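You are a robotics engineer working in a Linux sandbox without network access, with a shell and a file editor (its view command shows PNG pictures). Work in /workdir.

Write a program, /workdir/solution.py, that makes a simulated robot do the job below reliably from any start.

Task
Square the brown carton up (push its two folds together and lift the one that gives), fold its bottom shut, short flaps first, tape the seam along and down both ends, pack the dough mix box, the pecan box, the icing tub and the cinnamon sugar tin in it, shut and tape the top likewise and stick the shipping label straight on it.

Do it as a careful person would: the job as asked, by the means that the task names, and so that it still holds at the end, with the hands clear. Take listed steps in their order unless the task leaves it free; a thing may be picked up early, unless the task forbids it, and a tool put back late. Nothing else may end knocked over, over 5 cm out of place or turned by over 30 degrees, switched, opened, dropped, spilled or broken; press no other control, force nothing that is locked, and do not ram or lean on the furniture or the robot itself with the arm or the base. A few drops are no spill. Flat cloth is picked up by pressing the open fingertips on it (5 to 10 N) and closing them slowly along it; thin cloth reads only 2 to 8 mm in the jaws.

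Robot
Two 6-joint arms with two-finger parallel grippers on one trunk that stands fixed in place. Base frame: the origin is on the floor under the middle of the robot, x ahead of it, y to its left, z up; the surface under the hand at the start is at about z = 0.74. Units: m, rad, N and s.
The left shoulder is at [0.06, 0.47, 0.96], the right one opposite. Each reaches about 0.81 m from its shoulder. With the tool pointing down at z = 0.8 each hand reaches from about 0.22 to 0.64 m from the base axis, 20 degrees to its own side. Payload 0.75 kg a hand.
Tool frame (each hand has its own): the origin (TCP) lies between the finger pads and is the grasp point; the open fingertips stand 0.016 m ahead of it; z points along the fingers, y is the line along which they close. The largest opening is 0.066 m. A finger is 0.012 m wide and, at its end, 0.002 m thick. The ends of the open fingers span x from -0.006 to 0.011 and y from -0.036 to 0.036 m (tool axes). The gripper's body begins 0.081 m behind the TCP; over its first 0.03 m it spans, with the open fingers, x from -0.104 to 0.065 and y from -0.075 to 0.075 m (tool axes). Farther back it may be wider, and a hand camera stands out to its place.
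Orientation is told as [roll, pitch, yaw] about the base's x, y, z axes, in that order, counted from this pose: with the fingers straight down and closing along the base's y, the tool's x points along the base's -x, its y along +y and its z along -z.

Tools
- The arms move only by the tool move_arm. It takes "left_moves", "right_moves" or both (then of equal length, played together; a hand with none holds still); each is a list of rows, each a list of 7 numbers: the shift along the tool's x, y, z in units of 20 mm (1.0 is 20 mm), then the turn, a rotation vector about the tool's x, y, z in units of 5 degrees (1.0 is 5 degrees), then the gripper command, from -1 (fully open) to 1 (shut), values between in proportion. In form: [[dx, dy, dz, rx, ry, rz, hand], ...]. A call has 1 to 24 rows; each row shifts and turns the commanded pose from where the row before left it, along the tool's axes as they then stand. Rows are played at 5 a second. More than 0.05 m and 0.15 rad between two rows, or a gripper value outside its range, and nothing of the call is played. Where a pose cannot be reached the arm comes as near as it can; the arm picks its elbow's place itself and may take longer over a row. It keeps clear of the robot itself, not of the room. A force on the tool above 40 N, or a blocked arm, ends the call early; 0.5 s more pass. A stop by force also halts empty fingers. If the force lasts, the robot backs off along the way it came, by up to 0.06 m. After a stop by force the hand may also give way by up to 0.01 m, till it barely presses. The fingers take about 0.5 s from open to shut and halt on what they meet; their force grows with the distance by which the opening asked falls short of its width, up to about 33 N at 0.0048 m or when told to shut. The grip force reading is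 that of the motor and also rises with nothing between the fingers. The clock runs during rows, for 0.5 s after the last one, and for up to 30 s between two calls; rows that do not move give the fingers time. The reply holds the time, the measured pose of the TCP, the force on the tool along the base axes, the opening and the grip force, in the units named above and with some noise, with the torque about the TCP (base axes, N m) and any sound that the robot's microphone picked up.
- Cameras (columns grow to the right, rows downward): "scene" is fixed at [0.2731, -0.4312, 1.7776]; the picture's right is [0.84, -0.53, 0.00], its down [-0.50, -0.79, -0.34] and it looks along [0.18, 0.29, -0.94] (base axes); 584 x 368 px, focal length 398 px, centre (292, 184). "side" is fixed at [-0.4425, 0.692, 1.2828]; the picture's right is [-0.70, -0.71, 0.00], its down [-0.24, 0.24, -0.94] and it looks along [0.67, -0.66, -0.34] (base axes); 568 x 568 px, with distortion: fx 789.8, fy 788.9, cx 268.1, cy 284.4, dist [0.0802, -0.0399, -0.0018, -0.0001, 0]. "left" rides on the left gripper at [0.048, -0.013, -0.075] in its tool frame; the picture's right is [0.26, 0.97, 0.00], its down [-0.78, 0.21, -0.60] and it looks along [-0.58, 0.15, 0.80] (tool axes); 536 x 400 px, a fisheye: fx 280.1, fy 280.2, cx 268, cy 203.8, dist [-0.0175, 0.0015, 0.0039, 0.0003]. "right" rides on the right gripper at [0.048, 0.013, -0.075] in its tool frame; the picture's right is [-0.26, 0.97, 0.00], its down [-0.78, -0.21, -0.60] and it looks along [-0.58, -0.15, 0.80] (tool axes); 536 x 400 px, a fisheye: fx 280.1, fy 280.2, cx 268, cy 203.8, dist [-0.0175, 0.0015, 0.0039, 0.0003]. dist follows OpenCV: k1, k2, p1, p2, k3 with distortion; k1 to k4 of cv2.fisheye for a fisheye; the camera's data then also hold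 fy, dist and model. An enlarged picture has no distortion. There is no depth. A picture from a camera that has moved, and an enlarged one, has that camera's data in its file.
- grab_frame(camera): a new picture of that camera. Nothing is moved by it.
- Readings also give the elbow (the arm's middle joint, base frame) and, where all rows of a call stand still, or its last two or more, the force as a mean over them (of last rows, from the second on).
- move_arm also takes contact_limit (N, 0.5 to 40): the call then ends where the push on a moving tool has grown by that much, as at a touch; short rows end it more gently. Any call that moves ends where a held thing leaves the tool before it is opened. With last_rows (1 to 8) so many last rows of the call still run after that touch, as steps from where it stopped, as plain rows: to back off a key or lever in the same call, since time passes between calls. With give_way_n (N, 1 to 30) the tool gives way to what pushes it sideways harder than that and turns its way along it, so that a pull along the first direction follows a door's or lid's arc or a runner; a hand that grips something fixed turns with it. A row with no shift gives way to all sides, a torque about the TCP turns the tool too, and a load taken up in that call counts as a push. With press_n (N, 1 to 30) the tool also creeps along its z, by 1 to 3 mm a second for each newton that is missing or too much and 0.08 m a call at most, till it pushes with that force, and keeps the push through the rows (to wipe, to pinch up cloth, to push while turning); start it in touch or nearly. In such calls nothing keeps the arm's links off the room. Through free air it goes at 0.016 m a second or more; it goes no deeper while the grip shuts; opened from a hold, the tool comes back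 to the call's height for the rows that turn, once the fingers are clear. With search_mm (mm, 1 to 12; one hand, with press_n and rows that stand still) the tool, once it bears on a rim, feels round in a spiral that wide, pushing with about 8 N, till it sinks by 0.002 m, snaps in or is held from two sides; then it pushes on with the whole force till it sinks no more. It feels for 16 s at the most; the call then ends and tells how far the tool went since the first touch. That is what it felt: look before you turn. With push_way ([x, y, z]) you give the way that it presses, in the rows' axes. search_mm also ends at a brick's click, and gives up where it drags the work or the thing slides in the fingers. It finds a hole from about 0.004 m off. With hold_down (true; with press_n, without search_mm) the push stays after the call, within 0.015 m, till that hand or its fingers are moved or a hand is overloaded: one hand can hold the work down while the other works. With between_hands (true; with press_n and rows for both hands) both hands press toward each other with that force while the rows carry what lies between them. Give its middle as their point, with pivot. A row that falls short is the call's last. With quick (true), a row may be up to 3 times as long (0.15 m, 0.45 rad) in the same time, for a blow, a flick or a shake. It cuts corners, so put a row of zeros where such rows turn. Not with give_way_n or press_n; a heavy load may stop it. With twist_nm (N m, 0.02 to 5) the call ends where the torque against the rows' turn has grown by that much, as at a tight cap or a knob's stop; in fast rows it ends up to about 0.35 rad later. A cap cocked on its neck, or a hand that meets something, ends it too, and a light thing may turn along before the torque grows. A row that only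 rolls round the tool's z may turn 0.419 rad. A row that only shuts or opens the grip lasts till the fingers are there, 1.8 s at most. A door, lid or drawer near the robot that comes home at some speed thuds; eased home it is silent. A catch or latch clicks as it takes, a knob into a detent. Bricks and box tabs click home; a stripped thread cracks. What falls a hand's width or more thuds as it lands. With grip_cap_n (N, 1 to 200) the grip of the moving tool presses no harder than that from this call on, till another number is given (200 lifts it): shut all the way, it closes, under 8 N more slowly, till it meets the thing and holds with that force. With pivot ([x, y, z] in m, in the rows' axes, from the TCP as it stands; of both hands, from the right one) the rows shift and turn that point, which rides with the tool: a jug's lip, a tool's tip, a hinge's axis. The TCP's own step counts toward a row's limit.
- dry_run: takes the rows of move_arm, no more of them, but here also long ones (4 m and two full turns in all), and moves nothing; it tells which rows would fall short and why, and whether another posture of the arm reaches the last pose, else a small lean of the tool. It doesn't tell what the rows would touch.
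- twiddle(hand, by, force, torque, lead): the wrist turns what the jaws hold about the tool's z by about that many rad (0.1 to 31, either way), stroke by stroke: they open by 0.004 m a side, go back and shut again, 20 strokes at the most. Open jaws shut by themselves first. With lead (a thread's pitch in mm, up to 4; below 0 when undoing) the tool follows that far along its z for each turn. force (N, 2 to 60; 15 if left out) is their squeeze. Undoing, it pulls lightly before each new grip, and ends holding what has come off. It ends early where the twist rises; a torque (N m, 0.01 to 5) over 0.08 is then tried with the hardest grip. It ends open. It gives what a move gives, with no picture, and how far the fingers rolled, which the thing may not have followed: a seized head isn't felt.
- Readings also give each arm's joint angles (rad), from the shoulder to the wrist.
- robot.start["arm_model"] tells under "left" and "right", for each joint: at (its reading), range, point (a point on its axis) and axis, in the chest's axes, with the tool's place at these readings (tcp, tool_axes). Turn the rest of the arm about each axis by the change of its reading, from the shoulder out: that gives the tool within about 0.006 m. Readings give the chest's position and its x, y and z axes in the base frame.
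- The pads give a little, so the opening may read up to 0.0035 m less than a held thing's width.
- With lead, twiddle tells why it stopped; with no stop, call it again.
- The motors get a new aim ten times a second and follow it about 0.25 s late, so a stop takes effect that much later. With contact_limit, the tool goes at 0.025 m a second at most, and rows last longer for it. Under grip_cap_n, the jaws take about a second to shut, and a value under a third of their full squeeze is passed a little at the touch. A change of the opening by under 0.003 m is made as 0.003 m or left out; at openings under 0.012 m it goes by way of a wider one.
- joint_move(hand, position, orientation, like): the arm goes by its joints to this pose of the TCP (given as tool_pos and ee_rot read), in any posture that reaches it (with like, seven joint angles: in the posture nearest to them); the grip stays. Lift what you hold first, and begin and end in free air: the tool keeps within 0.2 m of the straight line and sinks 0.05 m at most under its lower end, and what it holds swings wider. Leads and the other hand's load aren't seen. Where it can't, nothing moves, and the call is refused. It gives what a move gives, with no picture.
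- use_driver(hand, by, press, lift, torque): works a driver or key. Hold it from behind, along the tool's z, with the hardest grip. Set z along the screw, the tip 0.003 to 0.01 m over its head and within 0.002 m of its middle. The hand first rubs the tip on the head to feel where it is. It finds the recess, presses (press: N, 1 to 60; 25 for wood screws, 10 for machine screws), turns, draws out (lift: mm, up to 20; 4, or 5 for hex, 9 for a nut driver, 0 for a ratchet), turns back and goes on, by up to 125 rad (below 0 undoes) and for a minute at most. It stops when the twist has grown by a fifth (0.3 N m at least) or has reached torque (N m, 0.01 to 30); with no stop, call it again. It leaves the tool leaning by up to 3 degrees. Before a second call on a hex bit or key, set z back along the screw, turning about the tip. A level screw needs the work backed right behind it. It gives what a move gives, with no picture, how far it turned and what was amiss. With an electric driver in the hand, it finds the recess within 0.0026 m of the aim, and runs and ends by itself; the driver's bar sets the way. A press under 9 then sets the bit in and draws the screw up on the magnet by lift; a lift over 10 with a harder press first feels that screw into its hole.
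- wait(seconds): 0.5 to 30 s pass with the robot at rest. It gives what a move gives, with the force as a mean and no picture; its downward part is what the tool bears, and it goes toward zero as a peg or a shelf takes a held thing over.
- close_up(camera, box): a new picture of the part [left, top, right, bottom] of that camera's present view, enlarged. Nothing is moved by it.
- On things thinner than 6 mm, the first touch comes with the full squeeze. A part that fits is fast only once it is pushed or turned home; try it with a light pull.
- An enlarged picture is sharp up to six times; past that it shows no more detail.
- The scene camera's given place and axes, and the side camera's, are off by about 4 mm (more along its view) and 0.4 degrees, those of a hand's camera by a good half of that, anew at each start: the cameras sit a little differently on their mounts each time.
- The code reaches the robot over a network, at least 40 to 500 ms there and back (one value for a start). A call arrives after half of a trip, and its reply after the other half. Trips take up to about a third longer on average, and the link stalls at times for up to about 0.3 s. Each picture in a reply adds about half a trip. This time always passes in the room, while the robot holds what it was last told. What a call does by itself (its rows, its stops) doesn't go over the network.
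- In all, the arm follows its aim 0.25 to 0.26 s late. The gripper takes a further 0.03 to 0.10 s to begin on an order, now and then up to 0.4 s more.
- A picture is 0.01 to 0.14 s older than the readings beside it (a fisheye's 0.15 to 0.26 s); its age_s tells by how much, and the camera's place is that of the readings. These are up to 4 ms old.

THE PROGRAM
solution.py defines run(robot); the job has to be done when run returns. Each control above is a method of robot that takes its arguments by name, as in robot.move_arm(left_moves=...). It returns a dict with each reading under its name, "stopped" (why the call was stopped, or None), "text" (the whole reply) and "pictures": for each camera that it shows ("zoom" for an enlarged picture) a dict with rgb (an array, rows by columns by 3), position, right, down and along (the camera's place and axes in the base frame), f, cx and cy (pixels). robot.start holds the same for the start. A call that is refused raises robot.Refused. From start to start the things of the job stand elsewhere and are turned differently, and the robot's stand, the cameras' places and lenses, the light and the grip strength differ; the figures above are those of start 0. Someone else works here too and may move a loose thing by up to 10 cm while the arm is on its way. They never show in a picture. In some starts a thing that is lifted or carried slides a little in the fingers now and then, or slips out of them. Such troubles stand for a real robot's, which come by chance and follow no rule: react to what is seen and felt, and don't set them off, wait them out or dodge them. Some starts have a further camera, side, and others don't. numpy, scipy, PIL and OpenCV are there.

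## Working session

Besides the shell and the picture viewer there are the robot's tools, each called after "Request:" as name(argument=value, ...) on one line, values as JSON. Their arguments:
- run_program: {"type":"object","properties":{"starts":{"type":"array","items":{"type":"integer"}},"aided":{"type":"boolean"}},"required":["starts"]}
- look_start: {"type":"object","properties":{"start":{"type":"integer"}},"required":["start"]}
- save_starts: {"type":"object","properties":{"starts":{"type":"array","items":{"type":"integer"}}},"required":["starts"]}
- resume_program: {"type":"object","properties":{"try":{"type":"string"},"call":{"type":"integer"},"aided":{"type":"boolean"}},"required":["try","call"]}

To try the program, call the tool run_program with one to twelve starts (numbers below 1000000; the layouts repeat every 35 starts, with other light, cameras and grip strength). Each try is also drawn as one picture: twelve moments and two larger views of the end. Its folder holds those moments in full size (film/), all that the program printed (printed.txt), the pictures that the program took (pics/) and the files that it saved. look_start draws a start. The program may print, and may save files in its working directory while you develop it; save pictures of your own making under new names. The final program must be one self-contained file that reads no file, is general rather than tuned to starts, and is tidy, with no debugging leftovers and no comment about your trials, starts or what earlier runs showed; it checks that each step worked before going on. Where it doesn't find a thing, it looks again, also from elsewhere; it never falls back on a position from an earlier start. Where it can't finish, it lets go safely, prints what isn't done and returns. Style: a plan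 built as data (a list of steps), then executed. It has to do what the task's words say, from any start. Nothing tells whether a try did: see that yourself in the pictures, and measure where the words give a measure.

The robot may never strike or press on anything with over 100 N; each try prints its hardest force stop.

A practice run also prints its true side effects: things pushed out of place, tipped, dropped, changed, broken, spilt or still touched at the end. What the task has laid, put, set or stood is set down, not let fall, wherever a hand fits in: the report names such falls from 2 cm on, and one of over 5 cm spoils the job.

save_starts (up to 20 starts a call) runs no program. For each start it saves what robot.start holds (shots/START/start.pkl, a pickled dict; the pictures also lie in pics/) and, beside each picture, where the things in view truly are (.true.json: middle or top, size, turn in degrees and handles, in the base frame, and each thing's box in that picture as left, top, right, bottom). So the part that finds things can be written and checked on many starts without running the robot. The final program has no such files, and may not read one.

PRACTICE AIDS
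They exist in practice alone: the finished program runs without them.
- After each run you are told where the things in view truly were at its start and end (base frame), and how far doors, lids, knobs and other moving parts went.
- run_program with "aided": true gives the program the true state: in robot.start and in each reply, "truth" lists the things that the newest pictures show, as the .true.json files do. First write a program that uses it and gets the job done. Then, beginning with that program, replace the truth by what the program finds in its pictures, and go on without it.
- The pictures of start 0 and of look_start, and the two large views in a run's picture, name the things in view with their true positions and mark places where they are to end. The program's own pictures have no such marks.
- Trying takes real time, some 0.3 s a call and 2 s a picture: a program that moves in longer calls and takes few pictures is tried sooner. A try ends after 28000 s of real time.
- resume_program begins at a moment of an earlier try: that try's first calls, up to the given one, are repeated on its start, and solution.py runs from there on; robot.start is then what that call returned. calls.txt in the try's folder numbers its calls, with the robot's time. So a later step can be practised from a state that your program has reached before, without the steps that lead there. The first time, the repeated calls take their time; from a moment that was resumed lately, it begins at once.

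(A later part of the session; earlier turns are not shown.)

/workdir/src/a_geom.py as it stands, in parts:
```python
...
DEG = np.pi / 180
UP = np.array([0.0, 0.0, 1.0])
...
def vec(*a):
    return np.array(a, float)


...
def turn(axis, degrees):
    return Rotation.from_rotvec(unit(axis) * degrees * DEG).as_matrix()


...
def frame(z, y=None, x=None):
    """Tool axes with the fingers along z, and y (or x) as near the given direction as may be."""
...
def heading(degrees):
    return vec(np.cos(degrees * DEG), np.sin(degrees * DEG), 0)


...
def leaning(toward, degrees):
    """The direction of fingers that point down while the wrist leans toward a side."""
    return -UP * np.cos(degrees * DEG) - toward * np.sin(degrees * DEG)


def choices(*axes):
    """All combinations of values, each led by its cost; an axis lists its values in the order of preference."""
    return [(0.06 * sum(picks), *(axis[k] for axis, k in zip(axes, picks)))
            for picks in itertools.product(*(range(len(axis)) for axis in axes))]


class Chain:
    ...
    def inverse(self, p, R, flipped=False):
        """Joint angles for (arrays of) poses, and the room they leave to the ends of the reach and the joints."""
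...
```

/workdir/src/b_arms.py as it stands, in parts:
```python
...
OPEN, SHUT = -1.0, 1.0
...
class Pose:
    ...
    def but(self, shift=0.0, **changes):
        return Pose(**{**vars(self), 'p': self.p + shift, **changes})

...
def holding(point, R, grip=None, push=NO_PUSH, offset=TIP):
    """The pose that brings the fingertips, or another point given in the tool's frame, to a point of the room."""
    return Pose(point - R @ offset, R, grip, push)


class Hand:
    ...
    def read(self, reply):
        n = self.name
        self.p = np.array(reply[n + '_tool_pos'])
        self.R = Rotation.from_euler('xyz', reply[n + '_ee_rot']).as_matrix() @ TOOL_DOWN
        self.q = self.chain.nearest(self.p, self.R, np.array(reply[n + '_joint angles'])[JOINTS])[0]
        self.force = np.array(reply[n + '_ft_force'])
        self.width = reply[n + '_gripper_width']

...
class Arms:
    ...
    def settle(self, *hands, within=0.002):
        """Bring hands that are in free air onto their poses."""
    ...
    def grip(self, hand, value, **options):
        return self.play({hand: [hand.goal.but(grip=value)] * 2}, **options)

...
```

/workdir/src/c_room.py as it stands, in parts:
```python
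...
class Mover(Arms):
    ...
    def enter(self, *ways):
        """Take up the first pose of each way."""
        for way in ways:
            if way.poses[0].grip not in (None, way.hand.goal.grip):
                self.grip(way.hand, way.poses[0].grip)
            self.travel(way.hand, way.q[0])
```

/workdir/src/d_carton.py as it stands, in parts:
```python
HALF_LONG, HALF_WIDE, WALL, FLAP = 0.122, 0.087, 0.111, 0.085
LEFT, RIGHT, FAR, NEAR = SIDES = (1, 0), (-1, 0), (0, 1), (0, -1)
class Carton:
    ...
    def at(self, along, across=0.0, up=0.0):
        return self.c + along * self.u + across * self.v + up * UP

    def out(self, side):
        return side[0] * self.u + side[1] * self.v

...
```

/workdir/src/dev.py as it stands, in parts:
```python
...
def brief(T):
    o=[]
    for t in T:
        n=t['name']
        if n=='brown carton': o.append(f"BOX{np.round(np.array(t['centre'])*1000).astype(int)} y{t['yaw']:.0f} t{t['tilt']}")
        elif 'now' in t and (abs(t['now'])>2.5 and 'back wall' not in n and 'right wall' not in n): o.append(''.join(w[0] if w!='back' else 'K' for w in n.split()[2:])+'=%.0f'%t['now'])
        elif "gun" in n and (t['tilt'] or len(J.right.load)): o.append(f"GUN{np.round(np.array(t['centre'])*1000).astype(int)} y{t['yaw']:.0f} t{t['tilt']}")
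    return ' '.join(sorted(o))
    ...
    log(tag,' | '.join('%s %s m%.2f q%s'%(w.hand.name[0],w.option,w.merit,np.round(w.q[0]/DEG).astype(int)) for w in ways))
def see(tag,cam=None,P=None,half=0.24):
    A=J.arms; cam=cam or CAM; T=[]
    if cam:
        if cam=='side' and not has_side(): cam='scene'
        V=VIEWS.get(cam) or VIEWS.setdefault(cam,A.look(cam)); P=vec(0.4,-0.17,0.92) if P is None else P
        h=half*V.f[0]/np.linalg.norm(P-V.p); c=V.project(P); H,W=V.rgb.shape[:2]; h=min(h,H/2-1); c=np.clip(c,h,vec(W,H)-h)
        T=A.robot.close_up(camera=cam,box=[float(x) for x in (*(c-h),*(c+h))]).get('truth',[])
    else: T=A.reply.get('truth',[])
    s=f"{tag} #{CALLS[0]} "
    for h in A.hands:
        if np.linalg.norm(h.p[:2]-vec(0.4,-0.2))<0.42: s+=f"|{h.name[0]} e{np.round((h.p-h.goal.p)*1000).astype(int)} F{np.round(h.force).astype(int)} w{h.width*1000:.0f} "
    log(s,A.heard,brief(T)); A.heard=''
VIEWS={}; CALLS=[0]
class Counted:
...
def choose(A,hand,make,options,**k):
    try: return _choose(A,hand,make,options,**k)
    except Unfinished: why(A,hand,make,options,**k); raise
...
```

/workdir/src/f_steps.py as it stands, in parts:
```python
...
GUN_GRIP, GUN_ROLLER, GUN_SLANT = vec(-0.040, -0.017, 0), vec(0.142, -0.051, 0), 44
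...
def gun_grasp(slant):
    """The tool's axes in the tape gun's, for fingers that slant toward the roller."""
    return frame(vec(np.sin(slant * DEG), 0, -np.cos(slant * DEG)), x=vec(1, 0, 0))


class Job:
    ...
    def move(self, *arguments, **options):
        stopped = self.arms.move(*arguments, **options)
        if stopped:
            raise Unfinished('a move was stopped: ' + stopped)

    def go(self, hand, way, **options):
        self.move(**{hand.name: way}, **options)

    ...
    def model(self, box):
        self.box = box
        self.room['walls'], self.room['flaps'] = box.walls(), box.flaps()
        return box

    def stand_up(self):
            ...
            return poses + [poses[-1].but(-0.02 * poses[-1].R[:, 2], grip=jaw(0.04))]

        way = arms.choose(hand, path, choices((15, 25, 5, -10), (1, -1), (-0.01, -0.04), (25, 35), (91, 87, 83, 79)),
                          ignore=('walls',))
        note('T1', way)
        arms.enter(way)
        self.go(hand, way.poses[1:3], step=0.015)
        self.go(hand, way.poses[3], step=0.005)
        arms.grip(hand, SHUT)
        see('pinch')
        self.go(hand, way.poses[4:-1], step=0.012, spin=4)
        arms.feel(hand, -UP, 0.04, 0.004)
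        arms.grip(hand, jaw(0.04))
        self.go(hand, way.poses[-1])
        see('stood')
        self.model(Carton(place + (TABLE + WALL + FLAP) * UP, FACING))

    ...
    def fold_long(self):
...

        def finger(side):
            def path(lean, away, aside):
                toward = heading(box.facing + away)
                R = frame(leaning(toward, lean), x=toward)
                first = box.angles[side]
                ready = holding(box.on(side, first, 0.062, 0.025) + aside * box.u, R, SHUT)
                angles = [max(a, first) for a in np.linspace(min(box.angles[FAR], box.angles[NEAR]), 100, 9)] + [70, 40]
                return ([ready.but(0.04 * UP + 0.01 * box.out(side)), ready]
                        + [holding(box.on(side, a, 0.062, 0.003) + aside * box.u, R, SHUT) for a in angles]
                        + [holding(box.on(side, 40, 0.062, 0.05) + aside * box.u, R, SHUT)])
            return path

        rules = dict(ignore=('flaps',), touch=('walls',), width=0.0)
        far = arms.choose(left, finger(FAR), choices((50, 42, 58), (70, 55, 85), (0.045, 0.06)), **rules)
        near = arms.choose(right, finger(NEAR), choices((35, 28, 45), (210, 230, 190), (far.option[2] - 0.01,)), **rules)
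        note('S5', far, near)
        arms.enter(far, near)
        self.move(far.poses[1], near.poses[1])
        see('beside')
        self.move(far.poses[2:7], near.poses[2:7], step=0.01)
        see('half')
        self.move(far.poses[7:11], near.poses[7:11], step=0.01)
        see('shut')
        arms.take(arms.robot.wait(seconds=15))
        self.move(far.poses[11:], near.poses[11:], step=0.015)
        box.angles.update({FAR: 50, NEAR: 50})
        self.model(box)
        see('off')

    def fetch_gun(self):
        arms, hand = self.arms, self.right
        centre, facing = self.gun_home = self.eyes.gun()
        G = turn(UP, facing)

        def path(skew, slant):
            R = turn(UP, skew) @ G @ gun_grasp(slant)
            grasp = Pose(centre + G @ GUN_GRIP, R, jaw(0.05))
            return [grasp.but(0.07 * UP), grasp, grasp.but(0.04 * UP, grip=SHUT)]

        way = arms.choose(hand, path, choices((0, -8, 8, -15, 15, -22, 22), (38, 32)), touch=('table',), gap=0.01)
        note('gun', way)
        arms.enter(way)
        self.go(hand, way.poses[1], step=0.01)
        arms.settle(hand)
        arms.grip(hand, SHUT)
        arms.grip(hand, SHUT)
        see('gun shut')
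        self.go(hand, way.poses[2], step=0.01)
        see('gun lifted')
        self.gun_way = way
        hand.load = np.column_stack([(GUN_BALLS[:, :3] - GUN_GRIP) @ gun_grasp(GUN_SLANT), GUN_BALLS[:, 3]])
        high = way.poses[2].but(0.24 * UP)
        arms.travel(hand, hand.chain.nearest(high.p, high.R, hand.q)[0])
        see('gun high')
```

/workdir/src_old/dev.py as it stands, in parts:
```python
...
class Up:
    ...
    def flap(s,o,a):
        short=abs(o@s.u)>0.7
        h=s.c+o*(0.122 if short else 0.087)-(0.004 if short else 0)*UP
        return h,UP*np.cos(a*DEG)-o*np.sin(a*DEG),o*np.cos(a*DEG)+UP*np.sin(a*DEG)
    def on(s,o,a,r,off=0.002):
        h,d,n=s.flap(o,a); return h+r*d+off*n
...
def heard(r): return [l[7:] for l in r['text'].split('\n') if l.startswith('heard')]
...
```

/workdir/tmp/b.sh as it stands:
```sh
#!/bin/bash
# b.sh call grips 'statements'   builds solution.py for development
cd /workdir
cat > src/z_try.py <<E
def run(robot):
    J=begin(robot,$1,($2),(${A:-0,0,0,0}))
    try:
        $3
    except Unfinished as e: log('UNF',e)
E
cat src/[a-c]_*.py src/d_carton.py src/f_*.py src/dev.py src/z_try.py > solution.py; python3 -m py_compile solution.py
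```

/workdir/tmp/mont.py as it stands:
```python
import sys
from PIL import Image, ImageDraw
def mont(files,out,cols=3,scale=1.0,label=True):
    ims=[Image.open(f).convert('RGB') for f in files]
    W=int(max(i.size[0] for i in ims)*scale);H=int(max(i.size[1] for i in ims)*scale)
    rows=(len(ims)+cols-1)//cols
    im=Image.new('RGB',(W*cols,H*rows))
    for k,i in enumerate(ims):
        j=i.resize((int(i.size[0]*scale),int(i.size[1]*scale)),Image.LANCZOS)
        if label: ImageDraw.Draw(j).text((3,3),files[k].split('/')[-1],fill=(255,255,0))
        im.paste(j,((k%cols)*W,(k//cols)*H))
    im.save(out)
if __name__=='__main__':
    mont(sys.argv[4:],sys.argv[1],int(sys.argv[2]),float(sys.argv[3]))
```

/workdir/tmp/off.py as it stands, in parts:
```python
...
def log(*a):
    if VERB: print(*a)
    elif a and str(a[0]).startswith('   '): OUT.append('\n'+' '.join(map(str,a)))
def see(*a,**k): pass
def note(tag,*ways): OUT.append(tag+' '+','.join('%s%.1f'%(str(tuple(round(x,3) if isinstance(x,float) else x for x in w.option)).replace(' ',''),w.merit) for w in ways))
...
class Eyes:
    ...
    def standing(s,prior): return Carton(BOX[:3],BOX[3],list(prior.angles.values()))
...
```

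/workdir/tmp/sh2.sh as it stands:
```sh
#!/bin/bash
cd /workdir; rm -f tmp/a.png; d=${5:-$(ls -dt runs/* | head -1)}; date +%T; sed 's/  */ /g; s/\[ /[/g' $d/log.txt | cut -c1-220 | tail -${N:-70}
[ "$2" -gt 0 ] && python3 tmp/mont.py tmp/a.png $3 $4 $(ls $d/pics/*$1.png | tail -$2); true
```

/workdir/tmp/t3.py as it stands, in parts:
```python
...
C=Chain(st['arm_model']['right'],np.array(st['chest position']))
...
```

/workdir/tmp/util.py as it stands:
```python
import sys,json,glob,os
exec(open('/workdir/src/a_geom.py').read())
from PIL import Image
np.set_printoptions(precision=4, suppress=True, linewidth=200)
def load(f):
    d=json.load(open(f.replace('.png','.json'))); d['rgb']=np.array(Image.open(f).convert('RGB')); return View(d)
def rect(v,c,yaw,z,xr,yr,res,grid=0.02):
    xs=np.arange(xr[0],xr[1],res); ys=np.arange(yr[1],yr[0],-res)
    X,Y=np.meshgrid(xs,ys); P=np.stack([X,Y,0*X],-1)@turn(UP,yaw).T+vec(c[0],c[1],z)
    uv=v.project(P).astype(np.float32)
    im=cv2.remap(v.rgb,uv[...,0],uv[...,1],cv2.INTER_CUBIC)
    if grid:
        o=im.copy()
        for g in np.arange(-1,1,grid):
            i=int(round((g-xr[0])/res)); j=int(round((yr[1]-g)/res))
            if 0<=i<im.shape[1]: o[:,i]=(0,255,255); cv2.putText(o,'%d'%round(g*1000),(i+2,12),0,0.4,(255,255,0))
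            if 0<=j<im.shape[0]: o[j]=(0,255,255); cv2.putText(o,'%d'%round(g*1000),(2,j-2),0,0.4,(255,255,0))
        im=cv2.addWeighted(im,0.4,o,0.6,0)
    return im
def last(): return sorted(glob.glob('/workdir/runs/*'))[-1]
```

```bash
cd /workdir && ls src_old && cat src_old/exp24.py tmp/t3.py && sed 's/  */ /g; s/\[ /[/g' runs/045_start24/log.txt | cut -c1-200 | tail -42
```

```text
a_geom.py
b_arms.py
c_room.py
dev.py
exp1.py
exp10.py
exp11.py
exp12.py
exp13.py
exp14.py
exp15.py
exp16.py
exp17.py
exp18.py
exp19.py
exp2.py
exp20.py
exp21.py
exp22.py
exp23.py
exp24.py
exp25.py
exp3.py
exp4.py
exp5.py
exp6.py
exp7.py
exp8.py
exp9.py
def run(robot):
    A=Arms(robot); L,R=A.left,A.right
    R.goal.grip=SHUT
    A.jump(R,R.goal)
    r=snap(A,'',('scene','side')); S=View(r['pictures']['side']); T=A.look('scene')
    c,u,v=standing(r); B=Up(c,u,v)
    def hold(a,h,T=50):
        z=-UP*np.cos(T*DEG)-u*np.sin(T*DEG)
        return holding(c+a*u+h*UP,frame(z,x=u),vec(0.002,0,0.016),OPEN)
    A.jump(L,hold(0.04,0.01)); A.move(left=hold(0.04,-0.028),step=0.008)
    def see(t,P=None,cam=None):
        r=A.reply; b=r['truth']
        if cam:
            V=T if cam=='scene' else S; hf=60 if cam=='scene' else 120
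            b=robot.close_up(camera=cam,box=list(np.r_[V.project(P)-hf,V.project(P)+hf]))['truth']
        g=truth({'truth':b},'red tape gun'); o=''
        if g: d=np.array(g['centre'])-c; o='gun uvz %d %d %d yaw %d tilt %d'%(d@u*1000,d@v*1000,d[2]*1000,g['yaw'],g['tilt'])
        k=truth({'truth':b},'brown carton')
        log(t,'e',np.round(np.array([u,v,UP])@(R.p-R.goal.p)*1000),'F',np.round(np.array([u,v,UP])@R.force),heard(r),r['stopped'] or ('REACH' if 'out of reach' in r['text'] else ''),o,k and k['centre'],[x['now'] for x in b if 'k bottom' in x['name'] or 'front bottom' in x['name']])
    hp=vec(-0.182,0.034,0); th=36
    hR=frame(vec(np.sin(th*DEG),0,-np.cos(th*DEG)),x=vec(-1,0,0))
    def hang(P,phi,push=NO_PUSH):
        zg=-v; G=frame(zg,x=turn(zg,-phi)@(-UP))
        return Pose(P+G@hp-0.003*v,G@hR,SHUT,push)
    P0=c-(0.124+0.012)*u-0.055*UP
    A.move(right=hang(P0-0.02*u,-5),step=0.008); see('near',P0,'scene')
    for f in (0,4,8,12):
        A.move(right=hang(P0,-5,f*u),step=0.008); see('push %d'%f)
    for h in (0.015,0.03,0.045,0.055):
        A.move(right=hang(P0+h*UP,-5,12*u),step=0.008); see('up %g'%h)
    K=c-0.124*u+0.002*UP
    for a in (30,60,90):
        n=-u*np.cos(a*DEG)+UP*np.sin(a*DEG)
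        A.move(right=hang(K+0.012*n,-8,-12*n),step=0.008); see('corner %d'%a)
    for a in (0.02,0.04,0.06,0.08):
        A.move(right=hang(K+0.012*UP+a*u,-10,-12*UP),step=0.008); see('along %g'%a)
    see('x',K,'scene')
    A.move(left=[hold(0.04,0.03),hold(0.2,0.1)]); see('left off',c,'side')
    A.jump(L,Pose(vec(0.3,0.4,1.05),TOOL_DOWN))
    for a,phi in ((0.12,-20),(0.16,-30),(0.2,-40),(0.248,-45)):
        A.move(right=hang(K+0.012*UP+a*u,phi,-10*UP),step=0.008); see('along %g'%a)
    see('x',c,'scene'); see('x',c,'side')
exec(open('tmp/util.py').read()); exec(open('src/b_arms.py').read()); exec(open('src/c_room.py').read())
import pickle
st=pickle.load(open('shots/24/start.pkl','rb'))
C=Chain(st['arm_model']['right'],np.array(st['chest position']))
PH=np.arange(-75,36,5.)
def stroke(c,psi,th,rev,pe=-50):
    v=turn(UP,psi)@vec(1,0,0); u=np.cross(UP,v)
    hp=vec(-0.182,0.034,0); hR=frame(vec(np.sin(th*DEG),0,-np.cos(th*DEG)),x=vec(1 if rev else -1,0,0))
    pts=[(-0.156,-0.065,0,30),(-0.126,-0.065,0,30),(-0.126,-0.03,0,30),(-0.126,0,-5,30)]+[(a,0.008,-75,25) for a in np.linspace(-0.124,0.124,9)]+[(0.126,0,-75,pe),(0.126,-0.03,-75,pe),(0.126,-0.065,-75,pe),(0.156,-0.065,-75,pe+10)]
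    G=np.array([frame(-v,x=turn(-v,-phi)@(-UP)) for phi in PH])
    best=(-9,)
    for f in (False,True):
        val=None; hist=[]
        for a,h,lo,hi in pts:
            q,room=C.inverse(c+a*u+h*UP+G@hp,G@hR,f)
            s=np.where((PH>=lo)&(PH<=hi),np.minimum(room,np.abs(q[:,4])-0.2),-9)
            if val is None: val=s; back=None
            else:
                ok=(np.abs(q[:,None]-pq[None]).max(-1)<0.6)&(np.abs(PH[:,None]-PH[None])<=10)
                m=np.where(ok,val[None],-9); back=m.argmax(1); val=np.minimum(s,m.max(1))
            pq=q; hist.append((q,back))
        k=val.argmax()
        if val[k]>best[0]:
            tr=[];j=k
            for q,b in hist[::-1]:
                tr.append(np.r_[PH[j],q[j]/DEG]); j=b[j] if b is not None else j
            best=(val[k],f,np.round(tr[::-1]))
    return best
if __name__=='__main__':
  for rev,th in ((0,35),(1,35),(1,45)):
    for psi in (10,20,30,40,50,60,75,90):
        s='rev%d th%d psi%4d: '%(rev,th,psi)
        for x in (0.38,0.45):
          for y in (-0.22,-0.18,-0.14,-0.1):
            s+=' %5.2f'%min(stroke(vec(x,y,z),psi,th,rev)[0] for z in (0.937,0.851))
          s+=' |'
        print(s)
 snap BOX[0.272, -0.201, 0.881] yaw-78.0 tilt90 Kbf=90.2 fbf=90.2 lbf=89.9 lw=89.8 rbf=89.9 rw=89.8 {'name': 'red tape gun', 'centre': [0.404, -0.384, 1.027], 'size': [0.307, 0.125, 0.058], 'yaw': -46
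near e [-3. -2. -6.] F [-4. -6. -10.] [] gun uvz -189 -3 87 yaw -74 tilt 90 [0.272, -0.201, 0.881] [90.3, 90.3]
push 0 e [-2. -2. -6.] F [-5. -6. -9.] [] gun uvz -168 -3 87 yaw -73 tilt 90 [0.272, -0.201, 0.881] [90.3, 90.3]
push 4 e [2. -2. -5.] F [-7. -6. -9.] [] gun uvz -165 -3 88 yaw -74 tilt 90 [0.272, -0.201, 0.881] [90.3, 90.3]
push 8 e [7. -4. -5.] F [-5. -3. -6.] [] gun uvz -161 -4 89 yaw -73 tilt 90 [0.272, -0.201, 0.881] [90.3, 90.3]
push 12 e [10. -4. -5.] F [-7. -3. -4.] [] gun uvz -159 -4 89 yaw -72 tilt 90 [0.272, -0.201, 0.881] [90.3, 90.3]
up 0.015 e [13. -6. -8.] F [-4. 2. -10.] ['rip'] gun uvz -156 -6 102 yaw -73 tilt 90 [0.272, -0.201, 0.881] [90.3, 90.3]
up 0.03 e [14. -6. -10.] F [-3. 2. -12.] [] gun uvz -156 -5 115 yaw -73 tilt 90 [0.272, -0.201, 0.881] [90.3, 90.3]
up 0.045 e [15. -5. -9.] F [-4. 1. -11.] [] gun uvz -156 -5 131 yaw -72 tilt 90 [0.272, -0.201, 0.881] [90.3, 90.3]
up 0.055 e [15. -5. -10.] F [-4. 2. -12.] ['rip'] gun uvz -156 -5 141 yaw -72 tilt 90 [0.272, -0.201, 0.881] [90.3, 90.3]
corner 30 e [11. -6. -9.] F [-9. -5. -9.] [] gun uvz -149 -5 151 yaw -72 tilt 90 [0.272, -0.201, 0.881] [90.3, 90.3]
corner 60 e [8. -4. -10.] F [-5. -6. -10.] [] gun uvz -147 -5 155 yaw -73 tilt 90 [0.272, -0.201, 0.881] [90.3, 90.3]
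corner 90 e [1. -1. -10.] F [-4. -7. -10.] [] gun uvz -149 -3 155 yaw -76 tilt 90 [0.272, -0.201, 0.881] [90.3, 90.3]
along 0.02 e [-9. 0. -8.] F [-8. -5. -7.] ['rip'] gun uvz -134 -1 159 yaw -76 tilt 90 [0.272, -0.201, 0.881] [90.3, 90.3]
along 0.04 e [-2. -1. -5.] F [-5. -4. -4.] ['rip'] gun uvz -104 -1 163 yaw -72 tilt 91 [0.272, -0.201, 0.881] [90.3, 90.3]
along 0.06 e [-3. -1. -4.] F [-6. -4. -3.] ['rip'] gun uvz -85 -1 163 yaw -72 tilt 91 [0.272, -0.201, 0.881] [90.3, 90.3]
along 0.08 e [-2. -1. -4.] F [-6. -5. -4.] ['rip'] gun uvz -64 -2 163 yaw -72 tilt 91 [0.272, -0.201, 0.881] [90.3, 90.3]
x e [-2. -1. -4.] F [-6. -5. -4.] ['rip'] gun uvz -64 -2 163 yaw -72 tilt 91 [0.272, -0.201, 0.881] [90.3, 90.3]
left off e [-2. -1. -4.] F [-5. -3. -2.] [] gun uvz -63 -2 163 yaw -72 tilt 91 [0.272, -0.201, 0.881] [90.3, 90.3]
along 0.12 e [-0. -2. -7.] F [-9. -5. -4.] ['rip'] gun uvz 4 -4 163 yaw -74 tilt 90 [0.272, -0.201, 0.881] [90.3, 90.2]
along 0.16 e [-0. -2. -8.] F [-12. -5. -6.] ['rip'] gun uvz 70 -4 159 yaw -76 tilt 90 [0.272, -0.201, 0.881] [90.2, 90.2]
along 0.2 e [0. -2. -11.] F [-17. -5. -7.] [] gun uvz 136 -5 151 yaw -76 tilt 90 [0.272, -0.201, 0.881] [90.2, 90.2]
along 0.248 e [3. -3. -16.] F [-16. -6. -8.] ['snap'] gun uvz 197 -9 141 yaw -77 tilt 90 [0.272, -0.201, 0.881] [90.2, 90.2]
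x e [3. -3. -16.] F [-16. -6. -8.] ['snap'] gun uvz 197 -9 141 yaw -77 tilt 90 [0.272, -0.201, 0.881] [90.2, 90.2]
x e [3. -3. -16.] F [-16. -6. -8.] ['snap'] gun uvz 197 -9 141 yaw -77 tilt 90 [0.272, -0.201, 0.881] [90.2, 90.2]
```

```bash
cd /workdir && cat > tmp/t6.py <<'E'
exec(open('tmp/t3.py').read().split("if __name__")[0])
hp=vec(-0.182,0.034,0)
def ease(c,psi,th,a,h):
    v=heading(psi); u=heading(psi+90); hR=frame(vec(np.sin(th*DEG),0,-np.cos(th*DEG)),x=vec(1,0,0))
    PH=np.arange(-90,71,10.)
    G=np.array([frame(-v,x=turn(-v,-phi)@(-UP)) for phi in PH]); o=[]
    for f in (0,1):
        q,room=C.inverse(c+a*u+h*UP+G@hp,G@hR,f); s=np.minimum(room,np.abs(q[:,4])-0.15)
        o.append(''.join('#' if x>0.25 else '+' if x>0.1 else '.' for x in s))
    return ' '.join(o)
print('phi -90..70')
for z in (0.937,0.851):
  for x,y,psi in ((0.40,-0.18,46),(0.37,-0.15,38),(0.37,-0.21,54),(0.46,-0.15,54),(0.46,-0.21,38)):
    print(z,x,y,psi)
    for a,h in ((-0.136,-0.06),(-0.124,0.012),(0,0.012),(0.124,0.012),(0.136,-0.06),(0.22,-0.06)):
        print('   %5.2f %5.2f'%(a,h),ease(vec(x,y,z),psi,44,a,h))
E
python3 tmp/t6.py
```

```text
phi -90..70
0.937 0.4 -0.18 46
   -0.14 -0.06 ################+ ######..#######++
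   -0.12  0.01 ################# #####+..+######++
    0.00  0.01 ################# #######..+#######
    0.12  0.01 ################# ++#######..+#####
    0.14 -0.06 ################# ++#######+.######
    0.22 -0.06 .+############### .++#######..#####
0.937 0.37 -0.15 38
   -0.14 -0.06 ################# #######+.########
   -0.12  0.01 ################# ######+..+#######
    0.00  0.01 ################# ++#######..######
    0.12  0.01 +################ ..++######...####
    0.14 -0.06 ..#########+##### ..++######+.#####
    0.22 -0.06 .....######+.+### .....######+.+###
0.937 0.37 -0.21 54
   -0.14 -0.06 #####++########+. #####+.#######+..
   -0.12  0.01 ################+ #####..+#####++..
    0.00  0.01 ################# ######+..#######+
    0.12  0.01 ################# ++######+.#######
    0.14 -0.06 ################# ++#######.#######
    0.22 -0.06 ################# .++#######.######
0.937 0.46 -0.15 54
   -0.14 -0.06 #####++#####..... #####..+####.....
   -0.12  0.01 ###########...... ####+...###......
    0.00  0.01 ################# #####+...#######+
    0.12  0.01 ################# #######+..#######
    0.14 -0.06 ################# ########..#######
    0.22 -0.06 +################ +########+.######
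0.937 0.46 -0.21 38
   -0.14 -0.06 ###############+. ######..#######+.
   -0.12  0.01 ################+ #####+..+######++
    0.00  0.01 ################# #######..+#######
    0.12  0.01 ################# +########..+#####
    0.14 -0.06 +################ +########+.######
    0.22 -0.06 ..############### ..+#######..#####
0.851 0.4 -0.18 46
   -0.14 -0.06 ######..+######+. ######..+######+.
   -0.12  0.01 ################+ ######+.########+
    0.00  0.01 ################# ########.########
    0.12  0.01 ################# +########+.######
    0.14 -0.06 .########+.+##### .########+.+#####
    0.22 -0.06 ..+#######..+#### ..+#######..+####
0.851 0.37 -0.15 38
   -0.14 -0.06 #######+.+####### #######+.+#######
   -0.12  0.01 ################# #######+.########
    0.00  0.01 ################# +########.+######
    0.12  0.01 .+#########+##### ..+#######+.#####
    0.14 -0.06 ..+#######..+#### ..+#######..+####
    0.22 -0.06 ....+#####+..#### ....+#####+..####
0.851 0.37 -0.21 54
   -0.14 -0.06 #####+..#######.. #####+..#######..
   -0.12  0.01 #####++########+. #####++#######++.
    0.00  0.01 ################# #######.+########
    0.12  0.01 ################# +########.#######
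    0.14 -0.06 ########+.+###### +#######+.+######
    0.22 -0.06 +########+.+##### .+#######+.+#####
0.851 0.46 -0.15 54
   -0.14 -0.06 #####+.+#####.... #####+.+#####....
   -0.12  0.01 #####++#####+.... #####+++####+....
    0.00  0.01 ################+ #######.+#######+
    0.12  0.01 ################# ########..#######
    0.14 -0.06 +#######++####### +#######++#######
    0.22 -0.06 .+#######++###### .+#######++######
0.851 0.46 -0.21 38
   -0.14 -0.06 ######+.+######.. ######+.+######..
   -0.12  0.01 ################. ######+.########.
    0.00  0.01 ################# ########.+#######
    0.12  0.01 +################ +########+.######
    0.14 -0.06 .+#######+.+##### .+#######+.+#####
    0.22 -0.06 ..+#######..+#### ..+#######..+####
```

```bash
cd /workdir && python3 - <<'E'
s=open('/workdir/src/f_steps.py').read()
s=s.replace("choices((50, 42, 58), (70, 55, 85), (0.045, 0.06))","choices((50, 58, 44), (70, 55, 85), (0.06,))")
s+='''
    def tape(self):
        """Hold the long flaps shut, and run the gun up one end, along the seam and down the other end."""
        arms, left, right = self.arms, self.left, self.right
        box = self.model(self.eyes.standing(self.box))
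        u, v = box.u, box.v
        grasp = gun_grasp(GUN_SLANT)
        roller = (GUN_ROLLER - GUN_GRIP) @ grasp

        def straddle(lean, along):
            R = frame(leaning(u, lean), x=u)
            return [holding(box.at(along, 0, up), R, OPEN) for up in (0.075, 0.03, 0.002)]

        def fingertip(lean, away):
            toward = heading(box.facing + away)
            R = frame(leaning(toward, lean), x=toward)
            return [holding(box.at(0.06, 0.064, up), R, SHUT) for up in (0.04, 0.002)]

        def rolling(along, up, normal, tilt, off=0.0):
            n = turn(v, normal) @ UP
            G = frame(-v, x=turn(v, tilt) @ -UP)
            return holding(box.at(along, 0, up) + (0.012 + off) * n, G @ grasp, SHUT, offset=roller), n

        def stations(first, middle, last):
            end = HALF_LONG + 0.002
            return ([(-end, up, 90, first) for up in (-0.062, -0.045, -0.03, -0.015, 0.002)]
                    + [(-end, 0.002, a, first + (15 - first) * (90 - a) / 90) for a in (60, 30, 0)]
                    + [(along, 0.002, 0, np.interp(along, (-end, 0, end), (15, middle, -25)))
                       for along in np.linspace(-end, end, 13)[1:]]
                    + [(end, 0.002, -a, -25 + (last + 25) * a / 90) for a in (30, 60, 90)]
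                    + [(end, up, -90, last) for up in (-0.015, -0.03, -0.045, -0.062)])

        def stroke(*tilts):
            line = stations(*tilts)
            return ([rolling(*line[0], 0.04)[0]] + [rolling(*s)[0] for s in line]
                    + [rolling(*line[-1], 0.03)[0], rolling(*line[-1], 0.03)[0].but(0.1 * UP)])

        rules = dict(ignore=('flaps',), touch=('walls',))
        holder = arms.choose(left, straddle, choices((50, 56, 44), (0.045, 0.06)), gap=0.005, **rules)
        bracer = arms.choose(left, fingertip, choices((48, 42, 55), (45, 55, 35, 65)), gap=0.005, width=0.0, **rules)
        runner = arms.choose(right, stroke, choices((35, 25, 15), (-10, -20, 0), (-70, -62, -55)), width=0.022, **rules)
        note('tape', holder, bracer, runner)
        arms.enter(holder)
        self.go(left, holder.poses[1:], step=0.01)
        self.go(left, holder.poses[-1].but(-0.012 * UP, push=-14 * UP), step=0.005)
        box.angles.update({side: 90 for side in SIDES})
        self.model(box)
        see('held')
        arms.enter(runner)
        arms.settle(right)
        see('beside')
        line = stations(*runner.option)
        self.go(right, rolling(*line[0], 0.005)[0], step=0.01)
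        for k, station in enumerate(line):
            pose, n = rolling(*station)
            self.go(right, pose, step=0.01, press_n=FORCE, push_way=(-n @ pose.R).tolist())
            see('%d %s' % (k, np.round((right.p - pose.p) @ box.R * 1000)), cam=None if k % 4 else 'side')
            if k == 11:
                self.go(left, [holder.poses[1], holder.poses[0]], step=0.015)
                arms.grip(left, SHUT)
                self.go(left, bracer.poses, step=0.015)
                self.go(left, bracer.poses[-1].but(-0.003 * UP, push=-16 * UP), step=0.005)
                see('braced')
FORCE=4
'''
s=s.replace("""        arms.grip(hand, SHUT)
        see('gun shut')
        self.go(hand, way.poses[2], step=0.01)
        see('gun lifted')""","""        arms.grip(hand, SHUT)
        see('gun shut', P=centre)
        self.go(hand, way.poses[2], step=0.01)
        see('gun lifted', P=centre)""").replace("see('gun high')","see('gun high', P=hand.p)")
open('/workdir/src/f_steps.py','w').write(s)
E
A=88,80,25,0 tmp/b.sh 121 'jaw(0.03),SHUT' 'J.model(J.eyes.standing(J.box)); J.fold_long(); J.fetch_gun(); J.tape()'; python3 tmp/off.py 'J.fold_long(); J.fetch_gun(); J.tape()' 88,80,25,0
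```

```text
(0.4, -0.18, 0.937, 46) S5 (50,55,0.06)1.9,(35,210,0.05)2.0 gun (8,38)1.8 tape (50,0.045)2.0,(48,45)2.0,(35,-10,-70)1.9 | apart 26 tape 0.4s
(0.37, -0.15, 0.937, 38) S5 (50,55,0.06)1.9,(35,210,0.05)2.0 gun (8,38)1.8 tape (50,0.045)2.0,(48,45)2.0,(35,-10,-55)0.8 | apart 25 tape 0.4s
(0.37, -0.21, 0.937, 54) S5 (50,70,0.06)2.0,(35,210,0.05)2.0 gun (8,38)1.8 tape (56,0.06)1.9,(48,45)2.0,(35,-10,-70)1.9 | apart 26 S5 0.4s
(0.46, -0.15, 0.937, 54) S5 (50,55,0.06)1.9,(35,210,0.05)2.0 gun (8,38)1.8 tape (50,0.045)2.0,(48,45)2.0,(15,-10,-70)1.3 | apart 26 tape 0.5s
(0.46, -0.21, 0.937, 38) S5 (58,70,0.06)1.8,(35,210,0.05)2.0 gun (8,38)1.8 tape (56,0.06)1.9,(55,65)1.7,(35,-10,-70)1.9 | apart 5 tape 0.4s
(0.45, -0.2, 0.937, 52) S5 (50,70,0.06)2.0,(35,210,0.05)2.0 gun (8,38)1.8 tape (56,0.06)1.8,(48,45)2.0,(15,-10,-70)1.8 | apart 26 S5 0.4s
(0.4, -0.18, 0.851, 46) S5 (44,55,0.06)1.8,(35,210,0.05)2.0 gun (8,38)1.8 tape (50,0.045)2.0,(48,45)2.0,(35,-10,-62)1.9 | apart 16 S5 0.3s
(0.37, -0.15, 0.851, 38) S5 (50,55,0.06)1.9,(35,230,0.05)1.9 gun (8,38)1.8 tape (44,0.045)1.8,(48,45)2.0,(35,-10,-55)1.8 | apart 25 tape 0.3s
(0.37, -0.21, 0.851, 54) S5 (44,70,0.06)1.9,(35,210,0.05)2.0 gun (8,38)1.8 tape (50,0.06)1.9,(48,45)2.0,(35,-10,-55)1.8 | apart 12 S5 0.3s
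(0.46, -0.15, 0.851, 54) S5 (44,55,0.06)1.8,(35,210,0.05)2.0 gun (8,38)1.8 tape (50,0.045)2.0,(48,45)2.0,(15,-10,-62)1.8 | apart 16 S5 0.3s
(0.46, -0.21, 0.851, 38) S5 (50,70,0.06)1.8,(35,210,0.05)2.0 gun (8,38)1.8 tape (50,0.06)1.8,(55,65)1.6,(35,-10,-62)1.9 | apart 4 tape 0.3s
(0.45, -0.2, 0.851, 52) S5 (50,55,0.06)1.9,(35,210,0.05)2.0 gun (8,38)1.8 tape (56,0.06)1.8,(48,45)2.0,(25,-10,-62)1.8 | apart 26 tape 0.3s
```

Request:
resume_program(try="050_start24", call=121, aided=true)

```text
start 24: the program ran to its end; ended at 173 s after 23 calls; force stops 0; side effects: kit carton back bottom is still touched; kit carton front bottom is still touched; picture: runs/052_start24/film.png
truly, at the start (base frame, m): brown carton middle [0.382, -0.01, 0.742], turned -92.0 degrees; dough mix box middle [0.395, 0.377, 0.779], turned -72.0 degrees; brown carton inside top [0.332, -0.008, 0.828], turned -92.0 degrees; pecan box middle [0.33, 0.262, 0.771], turned -72.0 degrees; icing tub middle [0.302, 0.378, 0.774], turned -75.0 degrees; cinnamon sugar tin middle [0.424, 0.265, 0.78], turned -75.0 degrees; shipping label middle [0.524, 0.175, 0.815], turned -99.0 degrees; brown carton left wall middle [0.383, 0.026, 0.749], turned to 2.0 degrees (shut 90.0, open 0.0); brown carton left bottom flap middle [0.288, 0.029, 0.749], turned to 0.0 degrees (shut 90.0, open 0.0); brown carton front bottom flap middle [0.283, -0.006, 0.742], turned to 0.0 degrees (shut 90.0, open 0.0); packing board middle [0.361, 0.323, 0.742], turned -75.0 degrees; brown carton back wall middle [0.375, -0.179, 0.752], turned to 178.0 degrees (shut 90.0, open 0.0); brown carton back bottom flap middle [0.277, -0.176, 0.752], turned to 0.0 degrees (shut 90.0, open 0.0); brown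 carton left top flap middle [0.478, 0.022, 0.749], turned to 0.0 degrees (shut 90.0, open 0.0); brown carton front top flap middle [0.481, -0.013, 0.742], turned to 0.0 degrees (shut 90.0, open 0.0); brown carton back top flap middle [0.474, -0.183, 0.752], turned to 0.0 degrees (shut 90.0, open 0.0)
truly, at the end (base frame, m): brown carton middle [0.413, -0.241, 0.881], turned -42.0 degrees; dough mix box middle [0.395, 0.377, 0.779], turned -72.0 degrees; brown carton inside top [0.47, -0.176, 0.931], turned -42.0 degrees; pecan box middle [0.33, 0.262, 0.771], turned -72.0 degrees; icing tub middle [0.302, 0.378, 0.774], turned -75.0 degrees; cinnamon sugar tin middle [0.424, 0.265, 0.78], turned -75.0 degrees; shipping label middle [0.524, 0.175, 0.815], turned -99.0 degrees; brown carton back bottom flap middle [0.51, -0.122, 0.976], turned to 27.2 degrees (shut 90.0, open 0.0); brown carton front bottom flap middle [0.413, -0.241, 0.98], turned to 0.2 degrees (shut 90.0, open 0.0); brown carton left bottom flap middle [0.41, -0.121, 0.934], turned to 88.4 degrees (shut 90.0, open 0.0); brown carton left wall middle [0.377, -0.093, 0.881], turned to 92.1 degrees (shut 90.0, open 0.0); brown carton back wall middle [0.523, -0.107, 0.881], turned to 87.9 degrees (shut 90.0, open 0.0); brown carton right bottom flap middle [0.526, -0.228, 0.94], turned to 80.5 degrees (shut 90.0, open 0.0); brown carton front top flap middle [0.412, -0.242, 0.783], turned to -1.0 degrees (shut 90.0, open 0.0); brown carton left top flap middle [0.377, -0.093, 0.787], turned to -0.0 degrees (shut 90.0, open 0.0); brown carton right wall middle [0.559, -0.255, 0.881], turned to 92.1 degrees (shut 90.0, open 0.0)
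truly, parts that move: brown carton left wall turns from 90 (shut) to 0 (open) degrees: 2 at the start, 2 to 92.2 on the way, 92.1 at the end; brown carton left bottom flap turns from 90 (shut) to 0 (open) degrees: 0 at the start, 0 to 88.4 on the way, 88.4 at the end; brown carton front bottom flap turns from 90 (shut) to 0 (open) degrees: 0 at the start, -1.3 to 0.8 on the way, 0.2 at the end; brown carton back wall turns from 90 (shut) to 0 (open) degrees: 178 at the start, 87.8 to 178 on the way, 87.9 at the end; brown carton back bottom flap turns from 90 (shut) to 0 (open) degrees: 0 at the start, 0 to 27.2 on the way, 27.2 at the end; brown carton left top flap turns from 90 (shut) to 0 (open) degrees: 0 at the start, 0 to 0 on the way, -0 at the end; brown carton front top flap turns from 90 (shut) to 0 (open) degrees: 0 at the start, -2.8 to 0 on the way, -1 at the end; brown carton back top flap turns from 90 (shut) to 0 (open) degrees: 0 at the start, 0 to 1 on the way, 1 at the end
```

```bash
cd /workdir && tmp/sh2.sh zoom 18 6 0.45 | sed 's/Kbf=90 fbf=90 lbf=90 lw=90 rbf=90/ok/'
```

```text
15:36:59
 box [0.4121 -0.1992 0.937 ] 51 [88.2, 79.3, 23.9, -1.3]
 box [0.4121 -0.1992 0.937 ] 51 [88.2, 79.3, 23.9, -1.3]
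S5 l (50, 70, 0.06) m1.98 q[56 31 60 4 40 -5] | r (35, 210, 0.049999999999999996) m1.98 q[22 -23 121 33 66 -68]
beside #141 |l e[0 2 -2] F[2 0 4] w0 |r e[-1 -1 1] F[1 -1 6] w0 BOX[358 -266 881] y-39 t90 Kbf=24 lbf=88 lw=92 rbf=79
half #143 |l e[51 32 13] F[-1 21 8] w0 |r e[0 -10 -2] F[-16 -17 3] w0 BOX[391 -244 881] y-43 t90 Kbf=26 ftf=-3 lbf=88 lw=92 rbf=80
UNF a move was stopped: stopped in row 7 (left hand): the arm was blocked (hand on something outside); the commanded pose is now the measured one
```

```bash
cd /workdir && python3 - <<'E'
s=open('/workdir/src/f_steps.py').read()
a=s.index("        def finger(side):"); b=s.index("        rules = dict(ignore=('flaps',), touch=('walls',), width=0.0)")
s=s[:a]+'''        def finger(side, angles):
            def path(lean, away, aside):
                def pose(angle, off=0.003, force=0.0):
                    return holding(box.on(side, angle, 0.064, off) + aside * box.u, R, SHUT, -force * box.flap(side, angle)[2])

                toward = heading(box.facing + away)
                R = frame(leaning(toward, lean), x=toward)
                rest = box.angles[side]
                ready = pose(rest, 0.025)
                return ([ready.but(0.04 * UP + 0.01 * box.out(side)), ready]
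                        + [pose(max(a, rest), force=np.clip((a - rest) / 3.5, 0, 6)) for a in angles]
                        + [pose(70, force=3), pose(45), pose(40, 0.045)])
            return path

'''+s[b:]
s=s.replace("finger(FAR),","finger(FAR, (0, 35, 46, 48, 52, 60, 72, 84, 97)),").replace("finger(NEAR),","finger(NEAR, (0, 0, 2, 18, 35, 52, 68, 83, 97)),")
s=s.replace("""        self.move(far.poses[2:7], near.poses[2:7], step=0.01)
        see('half')
        self.move(far.poses[7:11], near.poses[7:11], step=0.01)
""","""        for k in range(2, 11):
            self.move(far.poses[k], near.poses[k], step=0.01)
            see('k%d' % k, cam=0)
""")
open('/workdir/src/f_steps.py','w').write(s)
s=open('/workdir/src/dev.py').read()
s=s.replace("def see(tag,cam=None,P=None,half=0.24):\n    A=J.arms; cam=cam or CAM; T=[]","def see(tag,cam='side',P=None,half=0.24):\n    A=J.arms; T=[]")
s=s.replace("""o.append(''.join(w[0] if w!='back' else 'K' for w in n.split()[2:])+'=%.0f'%t['now'])""","""o.append(''.join(w[0] if w!='back' else 'K' for w in n.split()[2:]).replace('f','F',1).replace('bF','b').replace('tF','t').replace('bf','b').replace('tf','t')+'%.0f'%t['now'])""")
s=s.replace("    log(s,A.heard,brief(T)); A.heard=''","    b=brief(T).split(); new=[x for x in b if x not in LAST]; LAST[:]=b or LAST\n    log(s,A.heard.replace('heard: ','*'),' '.join(new)); A.heard=''")
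s=s.replace("VIEWS={}; CALLS=[0]","VIEWS={}; CALLS=[0]; LAST=[]")
s=s.replace("""f"BOX{np.round(np.array(t['centre'])*1000).astype(int)} y{t['yaw']:.0f} t{t['tilt']}\"""","""'BOX%.0f,%.0f,%.0f/y%.0f/t%s'%(*np.array(t['centre'])*1000,t['yaw'],t['tilt'])""")
s=s.replace("""f"GUN{np.round(np.array(t['centre'])*1000).astype(int)} y{t['yaw']:.0f} t{t['tilt']}\"""","""'GUN%.0f,%.0f,%.0f/t%s'%(*((np.array(t['centre'])-J.box.c)@J.box.R*1000),t['tilt'])""")
open('/workdir/src/dev.py','w').write(s)
E
sed -i "s/cam=None if k % 4 else 'side'/cam=0 if k % 3 else 'side'/" src/f_steps.py
A=88,80,25,0 tmp/b.sh 121 'jaw(0.03),SHUT' 'J.model(J.eyes.standing(J.box)); J.fold_long(); J.fetch_gun(); J.tape()'; C='[(0.41,-0.2,51)]' python3 tmp/off.py 'J.fold_long()' 88,80,25,0
```

```text
(0.41, -0.2, 0.937, 51) S5 (50,70,0.06)2.0,(35,210,0.05)2.0 | apart 22 S5 0.1s
(0.41, -0.2, 0.851, 51) S5 (50,85,0.06)1.9,(35,210,0.05)2.0 | apart 16 S5 0.1s
```

Request:
resume_program(try="050_start24", call=121, aided=true)

```text
start 24: the program ran to its end; ended at 175 s after 27 calls; force stops 0; side effects: kit carton back bottom is still touched; kit carton front bottom is still touched; picture: runs/053_start24/film.png
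truly, at the start (base frame, m): brown carton middle [0.382, -0.01, 0.742], turned -92.0 degrees; dough mix box middle [0.395, 0.377, 0.779], turned -72.0 degrees; brown carton inside top [0.332, -0.008, 0.828], turned -92.0 degrees; pecan box middle [0.33, 0.262, 0.771], turned -72.0 degrees; icing tub middle [0.302, 0.378, 0.774], turned -75.0 degrees; cinnamon sugar tin middle [0.424, 0.265, 0.78], turned -75.0 degrees; shipping label middle [0.524, 0.175, 0.815], turned -99.0 degrees; brown carton left wall middle [0.383, 0.026, 0.749], turned to 2.0 degrees (shut 90.0, open 0.0); brown carton left bottom flap middle [0.288, 0.029, 0.749], turned to 0.0 degrees (shut 90.0, open 0.0); brown carton front bottom flap middle [0.283, -0.006, 0.742], turned to 0.0 degrees (shut 90.0, open 0.0); packing board middle [0.361, 0.323, 0.742], turned -75.0 degrees; brown carton back wall middle [0.375, -0.179, 0.752], turned to 178.0 degrees (shut 90.0, open 0.0); brown carton back bottom flap middle [0.277, -0.176, 0.752], turned to 0.0 degrees (shut 90.0, open 0.0); brown carton left top flap middle [0.478, 0.022, 0.749], turned to 0.0 degrees (shut 90.0, open 0.0); brown carton front top flap middle [0.481, -0.013, 0.742], turned to 0.0 degrees (shut 90.0, open 0.0); brown carton back top flap middle [0.474, -0.183, 0.752], turned to 0.0 degrees (shut 90.0, open 0.0)
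truly, at the end (base frame, m): brown carton middle [0.394, -0.245, 0.881], turned -41.0 degrees; dough mix box middle [0.395, 0.377, 0.779], turned -72.0 degrees; brown carton inside top [0.451, -0.179, 0.931], turned -41.0 degrees; pecan box middle [0.33, 0.262, 0.771], turned -72.0 degrees; icing tub middle [0.302, 0.378, 0.774], turned -75.0 degrees; cinnamon sugar tin middle [0.424, 0.265, 0.78], turned -75.0 degrees; shipping label middle [0.524, 0.175, 0.815], turned -99.0 degrees; brown carton front bottom flap middle [0.396, -0.243, 0.98], turned to 3.3 degrees (shut 90.0, open 0.0); brown carton back bottom flap middle [0.492, -0.124, 0.976], turned to 25.0 degrees (shut 90.0, open 0.0); brown carton left bottom flap middle [0.39, -0.125, 0.935], turned to 87.5 degrees (shut 90.0, open 0.0); brown carton back wall middle [0.504, -0.111, 0.881], turned to 88.4 degrees (shut 90.0, open 0.0); brown carton left wall middle [0.357, -0.098, 0.881], turned to 91.6 degrees (shut 90.0, open 0.0); brown carton right bottom flap middle [0.508, -0.231, 0.94], turned to 80.7 degrees (shut 90.0, open 0.0); brown carton front top flap middle [0.393, -0.246, 0.783], turned to -1.4 degrees (shut 90.0, open 0.0); brown carton right wall middle [0.541, -0.258, 0.881], turned to 91.6 degrees (shut 90.0, open 0.0); brown carton back top flap middle [0.501, -0.114, 0.783], turned to 6.3 degrees (shut 90.0, open 0.0)
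truly, parts that move: brown carton left wall turns from 90 (shut) to 0 (open) degrees: 2 at the start, 2 to 92 on the way, 91.6 at the end; brown carton left bottom flap turns from 90 (shut) to 0 (open) degrees: 0 at the start, 0 to 88.2 on the way, 87.5 at the end; brown carton front bottom flap turns from 90 (shut) to 0 (open) degrees: 0 at the start, -1.3 to 5.8 on the way, 3.3 at the end; brown carton back wall turns from 90 (shut) to 0 (open) degrees: 178 at the start, 88 to 178 on the way, 88.4 at the end; brown carton back bottom flap turns from 90 (shut) to 0 (open) degrees: 0 at the start, 0 to 25.4 on the way, 25 at the end; brown carton left top flap turns from 90 (shut) to 0 (open) degrees: 0 at the start, 0 to 0 on the way, -0 at the end; brown carton front top flap turns from 90 (shut) to 0 (open) degrees: 0 at the start, -5.3 to 0.7 on the way, -1.4 at the end; brown carton back top flap turns from 90 (shut) to 0 (open) degrees: 0 at the start, 0 to 17.5 on the way, 6.3 at the end
```

```bash
cd /workdir && tmp/sh2.sh zoom 18 6 0.45
```

```text
15:38:33
 box [0.4121 -0.1992 0.937 ] 51 [88.2, 79.3, 23.9, -1.3]
 box [0.4121 -0.1992 0.937 ] 51 [88.2, 79.3, 23.9, -1.3]
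S5 l (50, 70, 0.06) m1.98 q[56 31 59 3 40 -4] | r (35, 210, 0.049999999999999996) m1.98 q[22 -23 121 32 66 -68]
beside #141 |l e[0 2 -1] F[2 0 4] w0 |r e[0 -1 1] F[2 -1 6] w0 BOX358,-266,881/y-39/t90 Kb24 lb88 lw92 rb79
k2 #142 |l e[-1 1 -2] F[-8 14 -2] w0 |r e[-1 -3 0] F[-7 -4 -3] w0 
k3 #143 |l e[4 5 1] F[-5 14 1] w0 |r e[0 -3 0] F[-6 -5 -1] w0 BOX357,-267,881/y-39/t90
k4 #144 |l e[14 10 5] F[-2 17 4] w0 |r e[-1 -4 0] F[-12 -8 -3] w0 BOX357,-268,881/y-39/t90 Kb25 rb80
k5 #145 |l e[29 18 6] F[-2 22 5] w0 |r e[-1 -6 0] F[-15 -16 1] w0 BOX365,-260,881/y-40/t90 Fb5 Kb23 Kt6 lb87
k6 #146 |l e[45 27 9] F[-3 29 6] w0 |r e[-2 -9 -1] F[-18 -20 4] w0 BOX376,-252,881/y-41/t91 Fb6 Ft-4 Kt12 lw91
k7 #147 |l e[60 36 13] F[1 27 9] w0 |r e[-2 -13 -4] F[-20 -22 4] w0 BOX390,-247,881/y-41/t91 Fb5 Ft-5 Kb25 Kt18 lw92
UNF a move was stopped: stopped in row 1 (left hand): the arm was blocked; the commanded pose is now the measured one
```

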